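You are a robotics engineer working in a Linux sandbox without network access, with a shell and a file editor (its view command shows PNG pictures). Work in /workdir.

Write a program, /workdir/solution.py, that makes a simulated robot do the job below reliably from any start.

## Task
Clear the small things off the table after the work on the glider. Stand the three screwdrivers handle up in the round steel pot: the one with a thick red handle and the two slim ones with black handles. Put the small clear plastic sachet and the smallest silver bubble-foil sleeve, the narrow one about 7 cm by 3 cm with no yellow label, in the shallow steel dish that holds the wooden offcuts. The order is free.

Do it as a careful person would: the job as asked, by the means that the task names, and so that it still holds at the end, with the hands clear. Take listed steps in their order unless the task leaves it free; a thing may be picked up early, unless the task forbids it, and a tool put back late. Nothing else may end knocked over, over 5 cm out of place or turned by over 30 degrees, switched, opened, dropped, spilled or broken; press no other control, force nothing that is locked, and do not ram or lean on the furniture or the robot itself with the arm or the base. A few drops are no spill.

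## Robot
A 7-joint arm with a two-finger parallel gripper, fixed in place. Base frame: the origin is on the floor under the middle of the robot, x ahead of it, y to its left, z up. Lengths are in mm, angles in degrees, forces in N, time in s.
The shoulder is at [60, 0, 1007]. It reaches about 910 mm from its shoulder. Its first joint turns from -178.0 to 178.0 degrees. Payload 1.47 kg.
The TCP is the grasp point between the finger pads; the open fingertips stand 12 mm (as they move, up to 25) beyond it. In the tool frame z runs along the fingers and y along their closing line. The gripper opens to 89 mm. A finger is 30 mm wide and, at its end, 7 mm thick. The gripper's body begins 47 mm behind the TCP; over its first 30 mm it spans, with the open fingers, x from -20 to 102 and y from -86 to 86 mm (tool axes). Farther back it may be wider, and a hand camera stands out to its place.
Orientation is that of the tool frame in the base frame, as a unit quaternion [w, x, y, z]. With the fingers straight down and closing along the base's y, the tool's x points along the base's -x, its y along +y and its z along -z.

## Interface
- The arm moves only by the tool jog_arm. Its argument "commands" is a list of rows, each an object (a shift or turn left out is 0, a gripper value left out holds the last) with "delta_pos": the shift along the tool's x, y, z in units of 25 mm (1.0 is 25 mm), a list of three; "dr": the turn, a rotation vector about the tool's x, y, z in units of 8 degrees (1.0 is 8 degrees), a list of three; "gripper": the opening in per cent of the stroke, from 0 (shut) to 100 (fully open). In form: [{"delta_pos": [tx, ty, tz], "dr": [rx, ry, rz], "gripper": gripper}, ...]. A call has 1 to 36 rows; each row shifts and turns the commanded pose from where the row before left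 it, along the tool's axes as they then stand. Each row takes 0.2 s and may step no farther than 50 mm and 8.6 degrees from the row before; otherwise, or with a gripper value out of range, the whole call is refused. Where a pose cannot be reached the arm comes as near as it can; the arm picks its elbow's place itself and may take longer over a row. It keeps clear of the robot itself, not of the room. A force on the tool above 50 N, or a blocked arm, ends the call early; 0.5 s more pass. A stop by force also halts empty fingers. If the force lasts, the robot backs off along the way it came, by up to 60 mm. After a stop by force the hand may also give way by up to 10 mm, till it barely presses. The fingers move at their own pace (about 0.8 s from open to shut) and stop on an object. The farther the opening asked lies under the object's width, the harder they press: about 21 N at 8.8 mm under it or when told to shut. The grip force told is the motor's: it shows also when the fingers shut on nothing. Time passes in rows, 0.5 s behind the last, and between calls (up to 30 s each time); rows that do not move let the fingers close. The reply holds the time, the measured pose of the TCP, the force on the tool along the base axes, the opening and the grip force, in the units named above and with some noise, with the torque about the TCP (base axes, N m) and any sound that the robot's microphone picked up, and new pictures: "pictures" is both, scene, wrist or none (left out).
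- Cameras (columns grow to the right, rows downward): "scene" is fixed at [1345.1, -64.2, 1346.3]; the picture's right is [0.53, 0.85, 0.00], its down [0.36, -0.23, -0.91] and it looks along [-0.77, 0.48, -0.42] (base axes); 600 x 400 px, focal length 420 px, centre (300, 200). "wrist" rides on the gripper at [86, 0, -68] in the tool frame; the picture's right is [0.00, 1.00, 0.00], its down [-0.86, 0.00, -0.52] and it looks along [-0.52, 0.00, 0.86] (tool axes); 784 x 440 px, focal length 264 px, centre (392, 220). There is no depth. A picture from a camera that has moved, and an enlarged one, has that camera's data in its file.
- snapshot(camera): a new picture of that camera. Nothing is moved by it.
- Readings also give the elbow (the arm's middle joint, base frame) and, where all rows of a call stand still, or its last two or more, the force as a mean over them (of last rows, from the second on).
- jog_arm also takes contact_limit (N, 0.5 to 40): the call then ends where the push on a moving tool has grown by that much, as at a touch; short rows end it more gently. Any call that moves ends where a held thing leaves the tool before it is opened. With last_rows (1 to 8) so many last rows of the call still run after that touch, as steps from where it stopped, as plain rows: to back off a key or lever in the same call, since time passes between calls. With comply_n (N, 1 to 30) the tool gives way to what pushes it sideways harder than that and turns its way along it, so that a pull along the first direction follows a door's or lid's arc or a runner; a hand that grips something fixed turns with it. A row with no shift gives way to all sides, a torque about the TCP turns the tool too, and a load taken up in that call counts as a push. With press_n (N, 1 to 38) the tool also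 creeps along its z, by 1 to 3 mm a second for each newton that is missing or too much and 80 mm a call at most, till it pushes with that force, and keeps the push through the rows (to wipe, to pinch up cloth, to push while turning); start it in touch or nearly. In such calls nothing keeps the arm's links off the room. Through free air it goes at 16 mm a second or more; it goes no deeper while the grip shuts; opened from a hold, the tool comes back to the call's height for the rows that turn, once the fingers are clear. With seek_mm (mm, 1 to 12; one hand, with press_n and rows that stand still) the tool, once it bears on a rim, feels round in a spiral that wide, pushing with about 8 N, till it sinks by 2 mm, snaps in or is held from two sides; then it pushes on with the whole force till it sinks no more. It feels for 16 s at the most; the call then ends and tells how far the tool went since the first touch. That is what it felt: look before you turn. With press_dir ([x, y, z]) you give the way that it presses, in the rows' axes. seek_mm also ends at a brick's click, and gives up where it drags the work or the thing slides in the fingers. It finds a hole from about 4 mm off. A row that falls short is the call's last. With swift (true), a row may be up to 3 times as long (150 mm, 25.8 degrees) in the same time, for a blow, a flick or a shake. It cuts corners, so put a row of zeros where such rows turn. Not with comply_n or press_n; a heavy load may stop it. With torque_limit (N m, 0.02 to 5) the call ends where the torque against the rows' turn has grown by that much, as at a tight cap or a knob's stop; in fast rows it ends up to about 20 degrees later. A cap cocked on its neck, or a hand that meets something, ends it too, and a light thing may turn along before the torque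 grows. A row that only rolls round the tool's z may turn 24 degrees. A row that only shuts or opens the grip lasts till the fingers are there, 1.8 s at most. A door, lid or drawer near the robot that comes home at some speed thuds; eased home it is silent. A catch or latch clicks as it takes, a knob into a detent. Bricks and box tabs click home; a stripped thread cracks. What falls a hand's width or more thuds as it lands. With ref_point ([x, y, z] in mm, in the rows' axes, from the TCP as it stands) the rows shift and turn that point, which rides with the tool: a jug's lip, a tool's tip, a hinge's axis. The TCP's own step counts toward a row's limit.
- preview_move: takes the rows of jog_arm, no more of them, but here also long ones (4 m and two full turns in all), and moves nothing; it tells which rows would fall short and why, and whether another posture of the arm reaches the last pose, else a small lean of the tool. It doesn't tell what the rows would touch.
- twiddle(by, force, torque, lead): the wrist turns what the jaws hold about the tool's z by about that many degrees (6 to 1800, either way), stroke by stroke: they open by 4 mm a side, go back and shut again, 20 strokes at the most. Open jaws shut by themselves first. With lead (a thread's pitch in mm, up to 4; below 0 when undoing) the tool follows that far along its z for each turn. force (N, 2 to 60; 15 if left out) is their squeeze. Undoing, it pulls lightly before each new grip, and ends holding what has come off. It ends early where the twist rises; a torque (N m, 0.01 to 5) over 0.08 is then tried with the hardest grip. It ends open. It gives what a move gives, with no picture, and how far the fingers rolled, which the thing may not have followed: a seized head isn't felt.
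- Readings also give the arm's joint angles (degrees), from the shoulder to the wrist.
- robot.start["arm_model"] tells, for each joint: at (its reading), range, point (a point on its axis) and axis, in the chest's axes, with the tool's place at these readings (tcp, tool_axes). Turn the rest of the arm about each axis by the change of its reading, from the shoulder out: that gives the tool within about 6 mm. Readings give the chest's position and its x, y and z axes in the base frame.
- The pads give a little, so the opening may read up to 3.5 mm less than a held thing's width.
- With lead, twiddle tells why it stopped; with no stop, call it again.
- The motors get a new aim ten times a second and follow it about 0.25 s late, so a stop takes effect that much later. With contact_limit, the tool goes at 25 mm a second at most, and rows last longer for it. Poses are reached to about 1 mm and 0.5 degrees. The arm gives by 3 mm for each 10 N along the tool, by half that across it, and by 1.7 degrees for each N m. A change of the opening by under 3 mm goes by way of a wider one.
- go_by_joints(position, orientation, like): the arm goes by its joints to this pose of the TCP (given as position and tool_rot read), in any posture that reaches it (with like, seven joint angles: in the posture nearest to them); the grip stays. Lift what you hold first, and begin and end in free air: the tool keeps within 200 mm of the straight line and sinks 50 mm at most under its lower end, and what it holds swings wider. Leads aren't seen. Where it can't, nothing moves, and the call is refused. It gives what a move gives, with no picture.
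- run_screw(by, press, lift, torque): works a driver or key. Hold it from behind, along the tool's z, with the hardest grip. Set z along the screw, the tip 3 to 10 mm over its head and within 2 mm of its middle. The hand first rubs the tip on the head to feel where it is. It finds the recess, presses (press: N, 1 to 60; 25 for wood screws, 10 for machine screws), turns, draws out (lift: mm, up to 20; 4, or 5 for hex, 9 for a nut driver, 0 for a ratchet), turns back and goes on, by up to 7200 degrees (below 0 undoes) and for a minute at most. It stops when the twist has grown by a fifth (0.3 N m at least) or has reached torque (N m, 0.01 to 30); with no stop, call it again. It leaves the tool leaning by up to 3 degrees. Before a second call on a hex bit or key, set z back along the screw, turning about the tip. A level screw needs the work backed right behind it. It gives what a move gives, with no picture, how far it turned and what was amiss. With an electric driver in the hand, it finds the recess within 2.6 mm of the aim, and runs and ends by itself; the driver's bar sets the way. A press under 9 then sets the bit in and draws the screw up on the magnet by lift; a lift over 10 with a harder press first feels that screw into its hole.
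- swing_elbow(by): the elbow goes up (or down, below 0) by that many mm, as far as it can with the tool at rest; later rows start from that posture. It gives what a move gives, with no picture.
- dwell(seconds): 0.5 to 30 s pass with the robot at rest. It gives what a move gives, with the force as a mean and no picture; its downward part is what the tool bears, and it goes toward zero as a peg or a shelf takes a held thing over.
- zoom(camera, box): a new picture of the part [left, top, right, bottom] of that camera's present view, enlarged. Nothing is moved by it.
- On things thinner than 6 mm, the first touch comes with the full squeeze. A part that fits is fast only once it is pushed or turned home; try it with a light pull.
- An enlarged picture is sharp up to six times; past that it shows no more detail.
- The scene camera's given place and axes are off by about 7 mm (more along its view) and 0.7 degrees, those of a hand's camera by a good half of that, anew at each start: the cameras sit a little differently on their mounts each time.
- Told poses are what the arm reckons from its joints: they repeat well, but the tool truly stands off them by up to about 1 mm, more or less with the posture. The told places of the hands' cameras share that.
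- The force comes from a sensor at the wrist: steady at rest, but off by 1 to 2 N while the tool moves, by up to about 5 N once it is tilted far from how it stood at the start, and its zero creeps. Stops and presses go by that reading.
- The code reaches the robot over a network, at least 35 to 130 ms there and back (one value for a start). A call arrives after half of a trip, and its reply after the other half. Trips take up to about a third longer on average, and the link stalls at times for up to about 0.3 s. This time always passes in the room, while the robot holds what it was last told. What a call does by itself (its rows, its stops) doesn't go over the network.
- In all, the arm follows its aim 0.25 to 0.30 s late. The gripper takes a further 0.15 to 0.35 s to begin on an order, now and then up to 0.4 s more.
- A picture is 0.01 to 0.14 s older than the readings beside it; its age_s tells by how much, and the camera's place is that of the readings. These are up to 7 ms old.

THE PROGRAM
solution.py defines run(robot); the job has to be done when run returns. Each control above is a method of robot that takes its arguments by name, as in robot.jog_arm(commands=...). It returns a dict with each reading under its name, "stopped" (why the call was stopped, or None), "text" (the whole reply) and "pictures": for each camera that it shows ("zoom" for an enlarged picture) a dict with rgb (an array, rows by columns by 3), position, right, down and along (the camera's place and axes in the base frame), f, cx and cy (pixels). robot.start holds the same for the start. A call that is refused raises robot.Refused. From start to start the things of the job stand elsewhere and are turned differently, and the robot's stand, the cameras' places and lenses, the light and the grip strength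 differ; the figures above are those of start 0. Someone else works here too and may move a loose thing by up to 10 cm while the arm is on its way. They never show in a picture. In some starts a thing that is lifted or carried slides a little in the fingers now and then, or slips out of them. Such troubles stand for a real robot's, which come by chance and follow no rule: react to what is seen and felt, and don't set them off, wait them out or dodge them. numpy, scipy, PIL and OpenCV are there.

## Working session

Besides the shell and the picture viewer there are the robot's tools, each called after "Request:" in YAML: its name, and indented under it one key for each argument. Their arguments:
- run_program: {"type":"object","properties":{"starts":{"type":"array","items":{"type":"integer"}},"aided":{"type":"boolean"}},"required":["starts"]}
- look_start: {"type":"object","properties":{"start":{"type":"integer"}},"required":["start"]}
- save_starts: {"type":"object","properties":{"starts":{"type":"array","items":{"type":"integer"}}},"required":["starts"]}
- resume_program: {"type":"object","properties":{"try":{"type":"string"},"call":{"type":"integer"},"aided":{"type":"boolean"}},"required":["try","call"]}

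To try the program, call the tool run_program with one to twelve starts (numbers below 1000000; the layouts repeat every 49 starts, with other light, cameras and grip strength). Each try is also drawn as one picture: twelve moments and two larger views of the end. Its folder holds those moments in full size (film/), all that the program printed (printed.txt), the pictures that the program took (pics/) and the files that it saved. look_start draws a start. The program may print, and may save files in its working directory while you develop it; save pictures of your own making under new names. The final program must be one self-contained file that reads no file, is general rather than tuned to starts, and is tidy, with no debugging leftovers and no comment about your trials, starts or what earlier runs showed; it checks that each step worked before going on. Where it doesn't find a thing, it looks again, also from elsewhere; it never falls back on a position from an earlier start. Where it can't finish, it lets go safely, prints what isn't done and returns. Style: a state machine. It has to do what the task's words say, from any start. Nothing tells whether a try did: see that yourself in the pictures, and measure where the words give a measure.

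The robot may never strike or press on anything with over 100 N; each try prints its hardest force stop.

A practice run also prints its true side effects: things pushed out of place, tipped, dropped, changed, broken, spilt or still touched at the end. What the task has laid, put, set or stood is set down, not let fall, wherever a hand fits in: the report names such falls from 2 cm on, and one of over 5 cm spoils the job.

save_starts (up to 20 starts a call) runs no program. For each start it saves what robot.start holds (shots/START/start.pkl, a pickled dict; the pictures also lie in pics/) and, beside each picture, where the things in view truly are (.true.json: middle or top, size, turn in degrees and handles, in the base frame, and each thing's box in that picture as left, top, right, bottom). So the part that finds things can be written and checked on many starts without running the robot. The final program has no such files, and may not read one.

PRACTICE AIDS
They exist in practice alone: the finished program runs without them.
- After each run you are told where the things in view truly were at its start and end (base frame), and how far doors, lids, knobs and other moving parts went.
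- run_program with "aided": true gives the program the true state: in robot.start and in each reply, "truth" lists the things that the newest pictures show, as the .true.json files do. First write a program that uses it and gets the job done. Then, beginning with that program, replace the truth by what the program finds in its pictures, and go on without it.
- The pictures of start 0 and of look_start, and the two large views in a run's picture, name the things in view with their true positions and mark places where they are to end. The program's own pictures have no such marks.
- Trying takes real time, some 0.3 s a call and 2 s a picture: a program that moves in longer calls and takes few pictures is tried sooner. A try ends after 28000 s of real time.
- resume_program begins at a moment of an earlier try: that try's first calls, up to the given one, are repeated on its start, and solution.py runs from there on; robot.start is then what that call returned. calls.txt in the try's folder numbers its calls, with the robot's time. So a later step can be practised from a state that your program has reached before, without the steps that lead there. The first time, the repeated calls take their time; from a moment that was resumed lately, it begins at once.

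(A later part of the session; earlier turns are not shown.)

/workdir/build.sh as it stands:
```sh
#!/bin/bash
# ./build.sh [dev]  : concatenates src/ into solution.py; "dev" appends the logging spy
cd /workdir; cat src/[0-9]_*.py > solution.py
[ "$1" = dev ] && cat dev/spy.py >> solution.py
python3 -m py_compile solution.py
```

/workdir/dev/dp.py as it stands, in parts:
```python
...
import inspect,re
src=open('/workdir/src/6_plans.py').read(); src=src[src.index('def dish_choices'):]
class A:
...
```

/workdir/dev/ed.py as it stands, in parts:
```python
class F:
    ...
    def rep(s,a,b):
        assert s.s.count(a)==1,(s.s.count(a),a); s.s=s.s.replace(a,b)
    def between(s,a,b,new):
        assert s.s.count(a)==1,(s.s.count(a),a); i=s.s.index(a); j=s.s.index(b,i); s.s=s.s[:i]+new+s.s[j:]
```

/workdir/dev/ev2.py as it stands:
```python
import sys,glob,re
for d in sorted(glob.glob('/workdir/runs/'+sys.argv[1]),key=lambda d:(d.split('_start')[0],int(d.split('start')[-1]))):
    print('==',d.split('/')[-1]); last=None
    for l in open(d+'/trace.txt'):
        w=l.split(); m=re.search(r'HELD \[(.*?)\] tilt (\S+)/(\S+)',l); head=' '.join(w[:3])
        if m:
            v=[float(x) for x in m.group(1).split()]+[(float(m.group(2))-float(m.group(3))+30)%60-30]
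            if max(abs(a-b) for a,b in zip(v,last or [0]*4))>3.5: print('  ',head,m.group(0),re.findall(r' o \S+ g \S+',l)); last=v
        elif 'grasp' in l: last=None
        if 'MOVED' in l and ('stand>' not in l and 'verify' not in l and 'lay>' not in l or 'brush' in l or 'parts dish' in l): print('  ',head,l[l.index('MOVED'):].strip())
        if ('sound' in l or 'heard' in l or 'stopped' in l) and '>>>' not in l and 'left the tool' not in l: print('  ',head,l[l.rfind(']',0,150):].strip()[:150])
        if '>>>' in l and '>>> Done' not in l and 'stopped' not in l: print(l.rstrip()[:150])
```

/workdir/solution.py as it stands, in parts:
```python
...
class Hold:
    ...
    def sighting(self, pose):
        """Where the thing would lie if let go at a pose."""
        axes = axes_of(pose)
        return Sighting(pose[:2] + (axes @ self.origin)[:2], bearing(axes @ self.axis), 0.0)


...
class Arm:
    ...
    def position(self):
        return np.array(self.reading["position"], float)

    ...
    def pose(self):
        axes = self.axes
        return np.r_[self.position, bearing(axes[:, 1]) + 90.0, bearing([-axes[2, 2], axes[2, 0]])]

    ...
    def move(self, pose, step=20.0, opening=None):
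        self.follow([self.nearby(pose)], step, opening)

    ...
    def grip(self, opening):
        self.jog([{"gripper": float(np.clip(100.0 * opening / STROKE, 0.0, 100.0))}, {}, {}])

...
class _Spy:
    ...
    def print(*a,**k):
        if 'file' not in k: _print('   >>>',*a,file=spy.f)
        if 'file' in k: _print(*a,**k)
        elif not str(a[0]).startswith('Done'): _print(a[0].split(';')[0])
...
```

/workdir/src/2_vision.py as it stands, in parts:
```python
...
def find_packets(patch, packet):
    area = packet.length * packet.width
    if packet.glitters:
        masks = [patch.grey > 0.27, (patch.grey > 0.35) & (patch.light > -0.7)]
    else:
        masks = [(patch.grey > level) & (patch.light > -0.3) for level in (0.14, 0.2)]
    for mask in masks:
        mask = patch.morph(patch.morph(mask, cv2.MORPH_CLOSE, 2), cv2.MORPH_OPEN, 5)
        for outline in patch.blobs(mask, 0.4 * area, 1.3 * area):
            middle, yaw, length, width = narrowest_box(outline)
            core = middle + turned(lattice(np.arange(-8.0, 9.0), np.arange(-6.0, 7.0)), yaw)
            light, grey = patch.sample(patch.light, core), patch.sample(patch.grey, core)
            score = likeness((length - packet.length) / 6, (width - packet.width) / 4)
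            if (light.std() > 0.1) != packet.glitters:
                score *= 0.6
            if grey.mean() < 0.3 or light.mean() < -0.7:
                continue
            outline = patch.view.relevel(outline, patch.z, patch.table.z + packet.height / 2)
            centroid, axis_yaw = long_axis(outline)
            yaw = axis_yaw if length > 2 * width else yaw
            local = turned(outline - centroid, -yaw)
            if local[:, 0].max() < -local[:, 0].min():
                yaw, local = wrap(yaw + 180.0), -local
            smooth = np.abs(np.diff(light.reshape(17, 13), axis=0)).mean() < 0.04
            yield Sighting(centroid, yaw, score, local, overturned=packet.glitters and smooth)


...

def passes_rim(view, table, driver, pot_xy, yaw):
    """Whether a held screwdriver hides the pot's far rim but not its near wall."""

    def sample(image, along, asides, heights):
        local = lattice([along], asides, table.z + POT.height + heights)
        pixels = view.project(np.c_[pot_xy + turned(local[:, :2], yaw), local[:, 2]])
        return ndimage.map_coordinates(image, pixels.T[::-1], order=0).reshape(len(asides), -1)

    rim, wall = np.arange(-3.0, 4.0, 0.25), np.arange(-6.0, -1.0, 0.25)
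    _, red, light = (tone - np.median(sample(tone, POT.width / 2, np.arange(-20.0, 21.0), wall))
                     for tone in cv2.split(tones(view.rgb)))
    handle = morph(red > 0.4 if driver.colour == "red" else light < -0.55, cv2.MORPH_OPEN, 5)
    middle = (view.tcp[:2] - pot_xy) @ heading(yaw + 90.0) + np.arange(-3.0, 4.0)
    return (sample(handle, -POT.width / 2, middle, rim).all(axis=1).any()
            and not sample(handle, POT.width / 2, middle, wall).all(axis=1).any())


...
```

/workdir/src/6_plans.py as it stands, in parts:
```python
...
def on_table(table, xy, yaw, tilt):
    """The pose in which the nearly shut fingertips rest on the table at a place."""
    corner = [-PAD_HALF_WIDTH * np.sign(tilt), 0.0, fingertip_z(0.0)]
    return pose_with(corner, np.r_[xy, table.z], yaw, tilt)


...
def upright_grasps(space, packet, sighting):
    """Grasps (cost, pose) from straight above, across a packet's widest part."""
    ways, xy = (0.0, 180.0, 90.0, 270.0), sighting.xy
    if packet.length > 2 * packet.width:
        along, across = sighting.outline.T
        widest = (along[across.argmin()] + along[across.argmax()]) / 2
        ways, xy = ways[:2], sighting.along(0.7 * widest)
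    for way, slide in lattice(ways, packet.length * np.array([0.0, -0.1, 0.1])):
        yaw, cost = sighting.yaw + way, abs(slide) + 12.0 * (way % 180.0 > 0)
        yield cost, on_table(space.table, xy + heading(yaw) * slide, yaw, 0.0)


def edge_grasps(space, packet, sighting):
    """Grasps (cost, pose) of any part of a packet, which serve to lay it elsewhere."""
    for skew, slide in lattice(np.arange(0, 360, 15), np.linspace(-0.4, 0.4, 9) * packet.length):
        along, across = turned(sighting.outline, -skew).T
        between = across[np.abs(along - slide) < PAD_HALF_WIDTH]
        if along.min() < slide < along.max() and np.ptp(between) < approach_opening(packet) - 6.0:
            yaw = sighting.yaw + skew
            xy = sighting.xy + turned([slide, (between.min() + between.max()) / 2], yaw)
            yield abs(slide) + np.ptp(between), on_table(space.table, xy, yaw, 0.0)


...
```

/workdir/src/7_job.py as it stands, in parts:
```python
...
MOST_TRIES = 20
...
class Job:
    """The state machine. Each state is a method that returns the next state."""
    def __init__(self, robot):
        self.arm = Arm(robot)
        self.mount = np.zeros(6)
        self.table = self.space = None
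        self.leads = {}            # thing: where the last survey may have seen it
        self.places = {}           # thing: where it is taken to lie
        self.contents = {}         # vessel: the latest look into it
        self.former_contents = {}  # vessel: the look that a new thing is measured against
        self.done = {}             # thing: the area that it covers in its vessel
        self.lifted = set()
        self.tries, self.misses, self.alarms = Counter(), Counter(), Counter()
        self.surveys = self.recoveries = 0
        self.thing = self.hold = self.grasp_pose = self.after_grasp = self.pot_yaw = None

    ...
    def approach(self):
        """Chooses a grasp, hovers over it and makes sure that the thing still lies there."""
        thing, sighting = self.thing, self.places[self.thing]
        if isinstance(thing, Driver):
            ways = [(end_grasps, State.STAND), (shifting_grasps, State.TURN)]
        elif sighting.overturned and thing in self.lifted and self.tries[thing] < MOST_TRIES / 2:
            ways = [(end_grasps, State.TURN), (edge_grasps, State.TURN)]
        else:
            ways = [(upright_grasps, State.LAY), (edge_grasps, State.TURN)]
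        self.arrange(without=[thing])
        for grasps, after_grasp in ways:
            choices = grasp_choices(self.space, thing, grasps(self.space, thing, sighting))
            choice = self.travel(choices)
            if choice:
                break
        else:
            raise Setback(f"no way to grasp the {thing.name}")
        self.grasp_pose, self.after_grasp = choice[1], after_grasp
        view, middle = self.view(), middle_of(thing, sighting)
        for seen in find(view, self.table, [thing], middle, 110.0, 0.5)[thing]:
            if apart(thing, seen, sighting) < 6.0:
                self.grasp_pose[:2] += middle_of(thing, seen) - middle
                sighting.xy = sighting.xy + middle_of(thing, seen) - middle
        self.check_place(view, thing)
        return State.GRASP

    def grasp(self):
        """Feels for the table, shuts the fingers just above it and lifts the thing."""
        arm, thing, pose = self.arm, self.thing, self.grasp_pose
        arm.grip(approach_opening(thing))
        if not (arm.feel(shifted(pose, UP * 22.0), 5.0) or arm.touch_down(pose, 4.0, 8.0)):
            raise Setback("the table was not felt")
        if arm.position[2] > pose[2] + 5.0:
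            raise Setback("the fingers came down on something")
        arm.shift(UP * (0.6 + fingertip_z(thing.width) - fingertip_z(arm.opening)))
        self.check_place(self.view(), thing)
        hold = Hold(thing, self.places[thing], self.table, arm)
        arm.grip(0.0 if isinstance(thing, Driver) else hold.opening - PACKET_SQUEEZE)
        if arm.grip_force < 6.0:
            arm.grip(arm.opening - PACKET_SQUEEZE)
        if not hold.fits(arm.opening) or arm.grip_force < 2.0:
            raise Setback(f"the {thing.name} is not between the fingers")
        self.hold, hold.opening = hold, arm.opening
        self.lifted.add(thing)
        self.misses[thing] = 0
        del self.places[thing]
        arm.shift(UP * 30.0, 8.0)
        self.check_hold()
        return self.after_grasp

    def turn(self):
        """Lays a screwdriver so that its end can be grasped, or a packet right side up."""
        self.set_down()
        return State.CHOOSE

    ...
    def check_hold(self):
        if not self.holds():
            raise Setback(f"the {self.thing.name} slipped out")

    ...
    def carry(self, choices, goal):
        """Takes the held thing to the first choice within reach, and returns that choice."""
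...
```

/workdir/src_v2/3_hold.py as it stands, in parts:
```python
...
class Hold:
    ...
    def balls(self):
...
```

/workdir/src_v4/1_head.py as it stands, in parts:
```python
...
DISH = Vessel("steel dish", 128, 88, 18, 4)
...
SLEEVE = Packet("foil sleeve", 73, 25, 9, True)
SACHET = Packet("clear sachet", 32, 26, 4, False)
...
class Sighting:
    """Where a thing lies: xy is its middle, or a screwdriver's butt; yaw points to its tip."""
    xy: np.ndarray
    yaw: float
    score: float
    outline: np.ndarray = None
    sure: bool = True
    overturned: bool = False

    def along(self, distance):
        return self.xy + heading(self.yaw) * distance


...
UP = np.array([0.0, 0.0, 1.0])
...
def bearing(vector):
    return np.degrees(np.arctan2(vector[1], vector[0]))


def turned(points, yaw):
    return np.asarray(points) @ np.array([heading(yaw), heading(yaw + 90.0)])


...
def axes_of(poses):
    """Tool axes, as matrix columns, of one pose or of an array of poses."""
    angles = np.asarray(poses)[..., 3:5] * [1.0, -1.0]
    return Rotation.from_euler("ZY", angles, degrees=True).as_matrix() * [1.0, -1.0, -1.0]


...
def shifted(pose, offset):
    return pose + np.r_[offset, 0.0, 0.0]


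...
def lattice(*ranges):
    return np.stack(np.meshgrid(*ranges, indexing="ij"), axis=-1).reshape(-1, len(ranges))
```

```bash
cd /workdir; python3 - <<'EOF'
import sys; sys.path.insert(0,'dev')
from ed import F
with F('src/1_head.py') as f:
    f.rep("    overturned: bool = False\n","    smooth: bool = False\n")
with F('src/2_vision.py') as f:
    f.rep("overturned=packet.glitters and smooth)","smooth=smooth)")
    f.rep('''def passes_rim(''','''def overturned(packet, sighting, first):
    """Whether a packet now shows a plain underside, or the mirror image of its first outline."""
    if packet.glitters:
        return sighting.smooth and not first.smooth
    new, old = (np.interp(np.arange(360), bearing(edge.T), np.linalg.norm(edge, axis=1), period=360)
                for edge in (sighting.outline, first.outline))
    plain, mirrored = (min(np.std(np.roll(radii, turn) - old) for turn in range(360))
                       for radii in (new, new[::-1]))
    return mirrored < 0.7 * plain


def passes_rim(''')
with F('src/6_plans.py') as f:
    f.between('''    ways, xy = (0.0, 180.0, 90.0, 270.0), sighting.xy''','''

def edge_grasps''','''    along, across = sighting.outline.T
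    widest = (along[across.argmin()] + along[across.argmax()]) / 2
    spot = 0.7 * widest if packet.length > 2 * packet.width else 0.0
    for way, slide in lattice([0.0, 180.0], packet.length * np.array([0.0, -0.1, 0.1])):
        xy = sighting.along(spot + slide)
        yield abs(slide), on_table(space.table, xy, sighting.yaw + way, 0.0)
''')
with F('src/7_job.py') as f:
    f.rep('''        self.lifted = set()
''','''        self.lifted = {}           # thing: how it lay when it was first lifted
''')
    f.rep('''        elif sighting.overturned and thing in self.lifted and self.tries[thing] < MOST_TRIES / 2:
''','''        elif (thing in self.lifted and overturned(thing, sighting, self.lifted[thing])
              and self.tries[thing] < MOST_TRIES / 2):
''')
    f.rep('''        self.lifted.add(thing)
        self.misses[thing] = 0
        del self.places[thing]
''','''        self.lifted.setdefault(thing, self.places.pop(thing))
        self.misses[thing] = 0
''')
    f.rep('''"""Lays a screwdriver so that its end can be grasped, or a packet right side up."""''','''"""Lays a thing where it can be grasped properly; a packet right side up."""''')
EOF
cat > dev/inj2.py <<'EOF'

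# ======== development: staged mishaps
ORDER=(SLEEVE,SACHET)
_once=set()
def _first(k):
    if k in _once: return False
    _once.add(k); return True
_lay,_ap,_ov=Job.lay,Job.approach,overturned
def _rng(s): return np.random.default_rng(int(abs(s.mount[0])*1e4)+len(_once))
def _l(s):
    if _first('drop'+s.thing.name):
        d=s.places[DISH]; r=_rng(s); v=s.arm.position[:2]-d.xy; v/=np.linalg.norm(v); yaw=s.arm.pose[3]+r.uniform(-60,60)
        for k in range(40,140):
            p=np.r_[d.xy+v*k,848,yaw,0]; e=p[:2]+(s.hold.balls[:,:3]@axes_of(p).T)[:,:2]
            if (np.abs(turned(e-d.xy,-d.yaw))-[64,44]).max(1).min()>3: break
        s.carry([[shifted(p,UP*15),p]],'x'); s.arm.move(p,5.); s.arm.grip(45); s.check_hold()
    return _lay(s)
def overturned(p,a,b):
    if 'drop'+p.name not in _once: return not _ov(p,a,b)
    return _ov(p,a,b)
def _a(s):
    s.lifted.setdefault(s.thing,s.places[s.thing]); return _ap(s)
Job.lay,Job.approach=_l,_a
EOF
awk 'length>100{print FILENAME": "FNR}' src/*; ./build.sh dev; cat dev/inj2.py >> solution.py; python3 -m py_compile solution.py
```

```text
(no output)
```

Request:
run_program:
  starts: [148,151,153,176]
  aided: true

```text
start 148: the program ran to its end; ended at 383 s after 252 calls; force stops 0; side effects: none; picture: runs/033_start148/film.png
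truly, at the start (base frame, mm): hex driver middle [554.0, 441.0, 804.0], turned -151.0 degrees; brush pot middle [617.0, 135.0, 840.0], turned -115.0 degrees; foam model stand middle [726.0, 638.0, 943.0], turned -45.0 degrees; precision screwdriver middle [701.0, -24.0, 804.0], turned -171.0 degrees; flat screwdriver middle [457.0, 6.0, 809.0], turned -101.0 degrees; padded propeller sleeve middle [245.0, 546.0, 804.0], turned 111.0 degrees; parts dish middle [361.0, 346.0, 809.0], turned -45.0 degrees; small spares sachet middle [167.0, 386.0, 802.0], turned -136.0 degrees; balsa offcut middle [343.0, 378.0, 810.0], turned -125.0 degrees; balsa offcut middle [358.0, 346.0, 810.0], turned -95.0 degrees; balsa offcut middle [373.0, 315.0, 810.0], turned -65.0 degrees; port aileron middle [524.0, 679.0, 1086.0], turned to 0.0 degrees (shut -18.0, open 18.0)
truly, at the end (base frame, mm): hex driver middle [554.0, 441.0, 804.0], turned -151.0 degrees; brush pot middle [617.0, 135.0, 840.0], turned -115.0 degrees; foam model stand middle [726.0, 638.0, 943.0], turned -45.0 degrees; precision screwdriver middle [701.0, -24.0, 804.0], turned -171.0 degrees; flat screwdriver middle [457.0, 6.0, 809.0], turned -101.0 degrees; padded propeller sleeve middle [388.0, 355.0, 808.0], turned 117.0 degrees; parts dish middle [360.0, 348.0, 809.0], turned -45.0 degrees; small spares sachet middle [324.0, 359.0, 806.0], turned -111.0 degrees; balsa offcut middle [372.0, 316.0, 810.0], turned -65.0 degrees; balsa offcut middle [358.0, 348.0, 810.0], turned -95.0 degrees; balsa offcut middle [343.0, 380.0, 810.0], turned -125.0 degrees; port aileron middle [524.0, 679.0, 1086.0], turned to 0.0 degrees (shut -18.0, open 18.0); carbon glider wing middle [650.0, 579.0, 1095.0], turned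 -45.0 degrees
truly, parts that move: port aileron turns from -18 (shut) to 18 (open) degrees: 0 at the start, 0 to 0 on the way, 0 at the end; starboard aileron turns from -18 (shut) to 18 (open) degrees: 5.5 at the start, 5.5 to 5.5 on the way, 5.5 at the end; servo tester knob turns from -70 (shut) to 70 (open) degrees: 0 at the start, 0 to 0 on the way, 0 at the end; top table drawer unit drawer slides from 0 (shut) to 445 (open) mm: 0 at the start, 0 to 0 on the way, 0 at the end
lay: the foil sleeve slipped out
lay: the clear sachet slipped out

start 151: the program ran to its end; ended at 459 s after 298 calls; force stops 0; side effects: none; picture: runs/033_start151/film.png
truly, at the start (base frame, mm): hex driver middle [589.0, 476.0, 804.0], turned -151.0 degrees; brush pot middle [670.0, 254.0, 840.0], turned 171.0 degrees; foam model stand middle [761.0, 674.0, 943.0], turned -45.0 degrees; precision screwdriver middle [697.0, -72.0, 804.0], turned 152.0 degrees; flat screwdriver middle [660.0, 130.0, 809.0], turned -44.0 degrees; padded propeller sleeve middle [346.0, 567.0, 804.0], turned 50.0 degrees; parts dish middle [396.0, 382.0, 809.0], turned -45.0 degrees; small spares sachet middle [176.0, 432.0, 802.0], turned -36.0 degrees; balsa offcut middle [378.0, 414.0, 810.0], turned -125.0 degrees; balsa offcut middle [393.0, 382.0, 810.0], turned -95.0 degrees; balsa offcut middle [408.0, 350.0, 810.0], turned -65.0 degrees
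truly, at the end (base frame, mm): hex driver middle [589.0, 476.0, 804.0], turned -151.0 degrees; brush pot middle [670.0, 254.0, 840.0], turned 171.0 degrees; foam model stand middle [761.0, 674.0, 943.0], turned -45.0 degrees; precision screwdriver middle [697.0, -72.0, 804.0], turned 152.0 degrees; flat screwdriver middle [660.0, 130.0, 809.0], turned -44.0 degrees; padded propeller sleeve middle [427.0, 385.0, 808.0], turned 115.0 degrees; parts dish middle [398.0, 384.0, 809.0], turned -45.0 degrees; small spares sachet middle [362.0, 395.0, 806.0], turned -111.0 degrees; balsa offcut middle [410.0, 353.0, 810.0], turned -65.0 degrees; balsa offcut middle [395.0, 384.0, 810.0], turned -95.0 degrees; balsa offcut middle [380.0, 416.0, 810.0], turned -125.0 degrees
truly, parts that move: starboard aileron turns from -18 (shut) to 18 (open) degrees: 5.5 at the start, 5.5 to 5.5 on the way, 5.5 at the end; port aileron turns from -18 (shut) to 18 (open) degrees: 0 at the start, 0 to 0 on the way, 0 at the end; servo tester knob turns from -70 (shut) to 70 (open) degrees: 0 at the start, 0 to 0 on the way, 0 at the end
lay: the foil sleeve slipped out
lay: the clear sachet slipped out

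start 153: the program ran to its end; ended at 469 s after 296 calls; force stops 0; side effects: none; picture: runs/033_start153/film.png
truly, at the start (base frame, mm): hex driver middle [654.0, -30.0, 804.0], turned 164.0 degrees; brush pot middle [526.0, -188.0, 840.0], turned -36.0 degrees; foam model stand middle [915.0, -13.0, 943.0], turned -90.0 degrees; precision screwdriver middle [385.0, -522.0, 804.0], turned 114.0 degrees; flat screwdriver middle [271.0, -103.0, 809.0], turned 48.0 degrees; padded propeller sleeve middle [542.0, 209.0, 804.0], turned -45.0 degrees; parts dish middle [450.0, 40.0, 809.0], turned -90.0 degrees; small spares sachet middle [388.0, 264.0, 802.0], turned -98.0 degrees; balsa offcut middle [448.0, 42.0, 810.0], turned -140.0 degrees; balsa offcut middle [460.0, 75.0, 810.0], turned -170.0 degrees; balsa offcut middle [436.0, 9.0, 810.0], turned -110.0 degrees
truly, at the end (base frame, mm): hex driver middle [654.0, -30.0, 804.0], turned 164.0 degrees; brush pot middle [526.0, -188.0, 840.0], turned -36.0 degrees; foam model stand middle [915.0, -13.0, 943.0], turned -90.0 degrees; precision screwdriver middle [385.0, -522.0, 804.0], turned 114.0 degrees; flat screwdriver middle [271.0, -103.0, 809.0], turned 48.0 degrees; padded propeller sleeve middle [474.0, 26.0, 808.0], turned 73.0 degrees; parts dish middle [451.0, 41.0, 809.0], turned -90.0 degrees; small spares sachet middle [431.0, 74.0, 806.0], turned -155.0 degrees; balsa offcut middle [449.0, 44.0, 810.0], turned -140.0 degrees; balsa offcut middle [461.0, 76.0, 810.0], turned -170.0 degrees; balsa offcut middle [437.0, 10.0, 810.0], turned -110.0 degrees; port aileron middle [801.0, 159.0, 1086.0], turned to 0.0 degrees (shut -18.0, open 18.0); carbon glider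 wing middle [819.0, 0.0, 1095.0], turned -90.0 degrees; starboard aileron middle [798.0, -159.0, 1086.0], turned to 5.5 degrees (shut -18.0, open 18.0); padded wing sleeve middle [716.0, 26.0, 806.0], turned -90.0 degrees; padded tail sleeve middle [735.0, 162.0, 805.0], turned -90.0 degrees
truly, parts that move: port aileron turns from -18 (shut) to 18 (open) degrees: 0 at the start, 0 to 0 on the way, 0 at the end; servo tester knob turns from -70 (shut) to 70 (open) degrees: 0 at the start, 0 to 0 on the way, 0 at the end; starboard aileron turns from -18 (shut) to 18 (open) degrees: 5.5 at the start, 5.5 to 5.5 on the way, 5.5 at the end
lay: the foil sleeve slipped out
lay: the clear sachet slipped out

start 176: the program ran to its end; ended at 487 s after 321 calls; force stops 0; side effects: none; picture: runs/033_start176/film.png
truly, at the start (base frame, mm): hex driver middle [653.0, -130.0, 804.0], turned 164.0 degrees; brush pot middle [537.0, -274.0, 840.0], turned 141.0 degrees; foam model stand middle [915.0, -113.0, 943.0], turned -90.0 degrees; precision screwdriver middle [311.0, -227.0, 804.0], turned 94.0 degrees; flat screwdriver middle [369.0, -261.0, 809.0], turned 106.0 degrees; padded propeller sleeve middle [538.0, 123.0, 804.0], turned -157.0 degrees; parts dish middle [450.0, -60.0, 809.0], turned -90.0 degrees; small spares sachet middle [321.0, 14.0, 802.0], turned 168.0 degrees; balsa offcut middle [436.0, -91.0, 810.0], turned -110.0 degrees; balsa offcut middle [448.0, -58.0, 810.0], turned -140.0 degrees; starboard aileron middle [798.0, -259.0, 1086.0], turned to 5.5 degrees (shut -18.0, open 18.0); balsa offcut middle [460.0, -25.0, 810.0], turned -170.0 degrees; starboard servo lead middle [837.0, -138.0, 1093.0];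 carbon glider wing middle [819.0, -100.0, 1095.0], turned -90.0 degrees; hex key holder middle [671.0, -354.0, 810.0], turned 102.0 degrees; medium hex key middle [680.0, -356.0, 817.0], turned 102.0 degrees
truly, at the end (base frame, mm): hex driver middle [653.0, -130.0, 804.0], turned 164.0 degrees; brush pot middle [537.0, -274.0, 840.0], turned 141.0 degrees; foam model stand middle [915.0, -113.0, 943.0], turned -90.0 degrees; precision screwdriver middle [311.0, -227.0, 804.0], turned 94.0 degrees; flat screwdriver middle [369.0, -261.0, 809.0], turned 106.0 degrees; padded propeller sleeve middle [478.0, -88.0, 808.0], turned 72.0 degrees; parts dish middle [456.0, -76.0, 809.0], turned -91.0 degrees; small spares sachet middle [440.0, -41.0, 806.0], turned -155.0 degrees; balsa offcut middle [454.0, -72.0, 810.0], turned -141.0 degrees; balsa offcut middle [440.0, -105.0, 810.0], turned -107.0 degrees; balsa offcut middle [466.0, -39.0, 810.0], turned -171.0 degrees; port aileron middle [801.0, 59.0, 1086.0], turned to 0.0 degrees (shut -18.0, open 18.0); carbon glider wing middle [819.0, -100.0, 1095.0], turned -90.0 degrees; starboard servo lead middle [837.0, -138.0, 1093.0]; starboard aileron middle [798.0, -259.0, 1086.0], turned to 5.5 degrees (shut -18.0, open 18.0); padded wing sleeve middle [716.0, -74.0, 806.0], turned -90.0 degrees
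truly, parts that move: starboard aileron turns from -18 (shut) to 18 (open) degrees: 5.5 at the start, 5.5 to 5.5 on the way, 5.5 at the end; port aileron turns from -18 (shut) to 18 (open) degrees: 0 at the start, 0 to 0 on the way, 0 at the end; servo tester knob turns from -70 (shut) to 70 (open) degrees: 0 at the start, 0 to 0 on the way, 0 at the end; servo tester switch slides from 0 (shut) to 12 (open) mm: 0 at the start, 0 to 0 on the way, 0 at the end
lay: the foil sleeve slipped out
grasp: the foil sleeve no longer shows in its place
lay: the clear sachet slipped out
```

```bash
cd /workdir/dev; python3 ev2.py '033_start176' | cut -c1-160; grep -c 'tilt 1[78][0-9]' ../runs/033*/trace.txt
```

```text
== 033_start176
   44 t64 grasp>shift>move HELD [-4 -3 1] tilt 1/0 [' o 24.3 g 11.2']
   66 t101 grasp>shift>move HELD [3 1 4] tilt 1/0 [' o 22.4 g 15.3']
   68 t107 turn>set_down>carry>travel HELD [2 1 4] tilt 104/76 [' o 22.4 g 14.2']
   71 t112 turn>set_down>let_go>grip MOVED padded propeller sleeve [24 -17 -32] tilt 178
   90 t140 grasp>shift>move HELD [-4 2 0] tilt 179/0 [' o 24.3 g 10.9']
   94 t146 _l>grip HELD [-2 2 22] tilt 178/0 [' o 44.8 g 0.2']
   >>> lay: the foil sleeve slipped out
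   118 t174 grasp>grip MOVED padded propeller sleeve [-2 -5 1] tilt 177 MOVED parts dish [1 -11 0] tilt 0
   119 t176 grasp>grip MOVED parts dish [1 -6 0] tilt 0
   120 t178 grasp>shift>move HELD [-11 5 0] tilt 177/0 [' o 24.0 g 8.1']
   147 t227 turn>set_down>let_go>grip MOVED padded propeller sleeve [10 -29 -32] tilt 0
   160 t248 grasp>feel MOVED padded propeller sleeve [43 -52 0] tilt 0
   162 t252 grasp>touch_down>feel MOVED padded propeller sleeve [1 -3 0] tilt 0
   >>> grasp: the foil sleeve no longer shows in its place
   188 t284 grasp>shift>move HELD [-4 -2 1] tilt 1/0 [' o 24.3 g 10.0']
   196 t297 _l>lay>let_go>grip MOVED padded propeller sleeve [1 -1 -6] tilt 0 MOVED parts dish [3 -1 0] tilt 0
   218 t331 turn>set_down>carry>travel HELD [-1 -2 -2] tilt 105/75 [' o 28.1 g 13.6']
   219 t332 turn>set_down>touch_down>feel HELD [-1 -2 -2] tilt 104/76 [' o 28.1 g 13.9']
   221 t336 turn>set_down>let_go>grip MOVED small spares sachet [-13 14 -19] tilt 180
   241 t368 _l>grip HELD [-0 1 22] tilt 180/0 [' o 44.8 g 0.0']
   >>> lay: the clear sachet slipped out
   290 t441 turn>set_down>let_go>grip MOVED small spares sachet [12 -15 -19] tilt 0
   308 t470 _l>lay>carry>travel HELD [4 2 0] tilt 0/0 [' o 28.9 g 16.3']
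../runs/033_start148/trace.txt:16
../runs/033_start151/trace.txt:20
../runs/033_start153/trace.txt:20
../runs/033_start176/trace.txt:21
```

```bash
cd /workdir; ./build.sh; python3 -m pyflakes solution.py 2>&1 | head; python3 - <<'EOF'
import ast,re,collections
s=open('/workdir/solution.py').read(); t=ast.parse(s)
names=set()
for n in ast.walk(t):
    if isinstance(n,(ast.FunctionDef,ast.ClassDef)): names.add(n.name)
    elif isinstance(n,ast.Name) and isinstance(n.ctx,ast.Store): names.add(n.id)
    elif isinstance(n,ast.Attribute) and isinstance(n.ctx,ast.Store): names.add(n.attr)
    elif isinstance(n,ast.alias): names.add(n.asname or n.name)
print([k for k in names if len(re.findall(r'\b'+k+r'\b',s))<2])
print(len(s.split('\n')),max(map(len,s.split('\n'))),re.findall(r'(?i).*\b(?:truth|open\(|pickle|trial|debug|imwrite|start \d).*',s))
EOF
rm -rf src_v5; cp -r src src_v5; md5sum solution.py
```

```text
python3.13: No module named pyflakes
['finish', 'locate', 'recover', 'choose', 'approach', 'verify']
1539 100 []
7d710c6fdca5a5c49a62232991f19f28  solution.py
```

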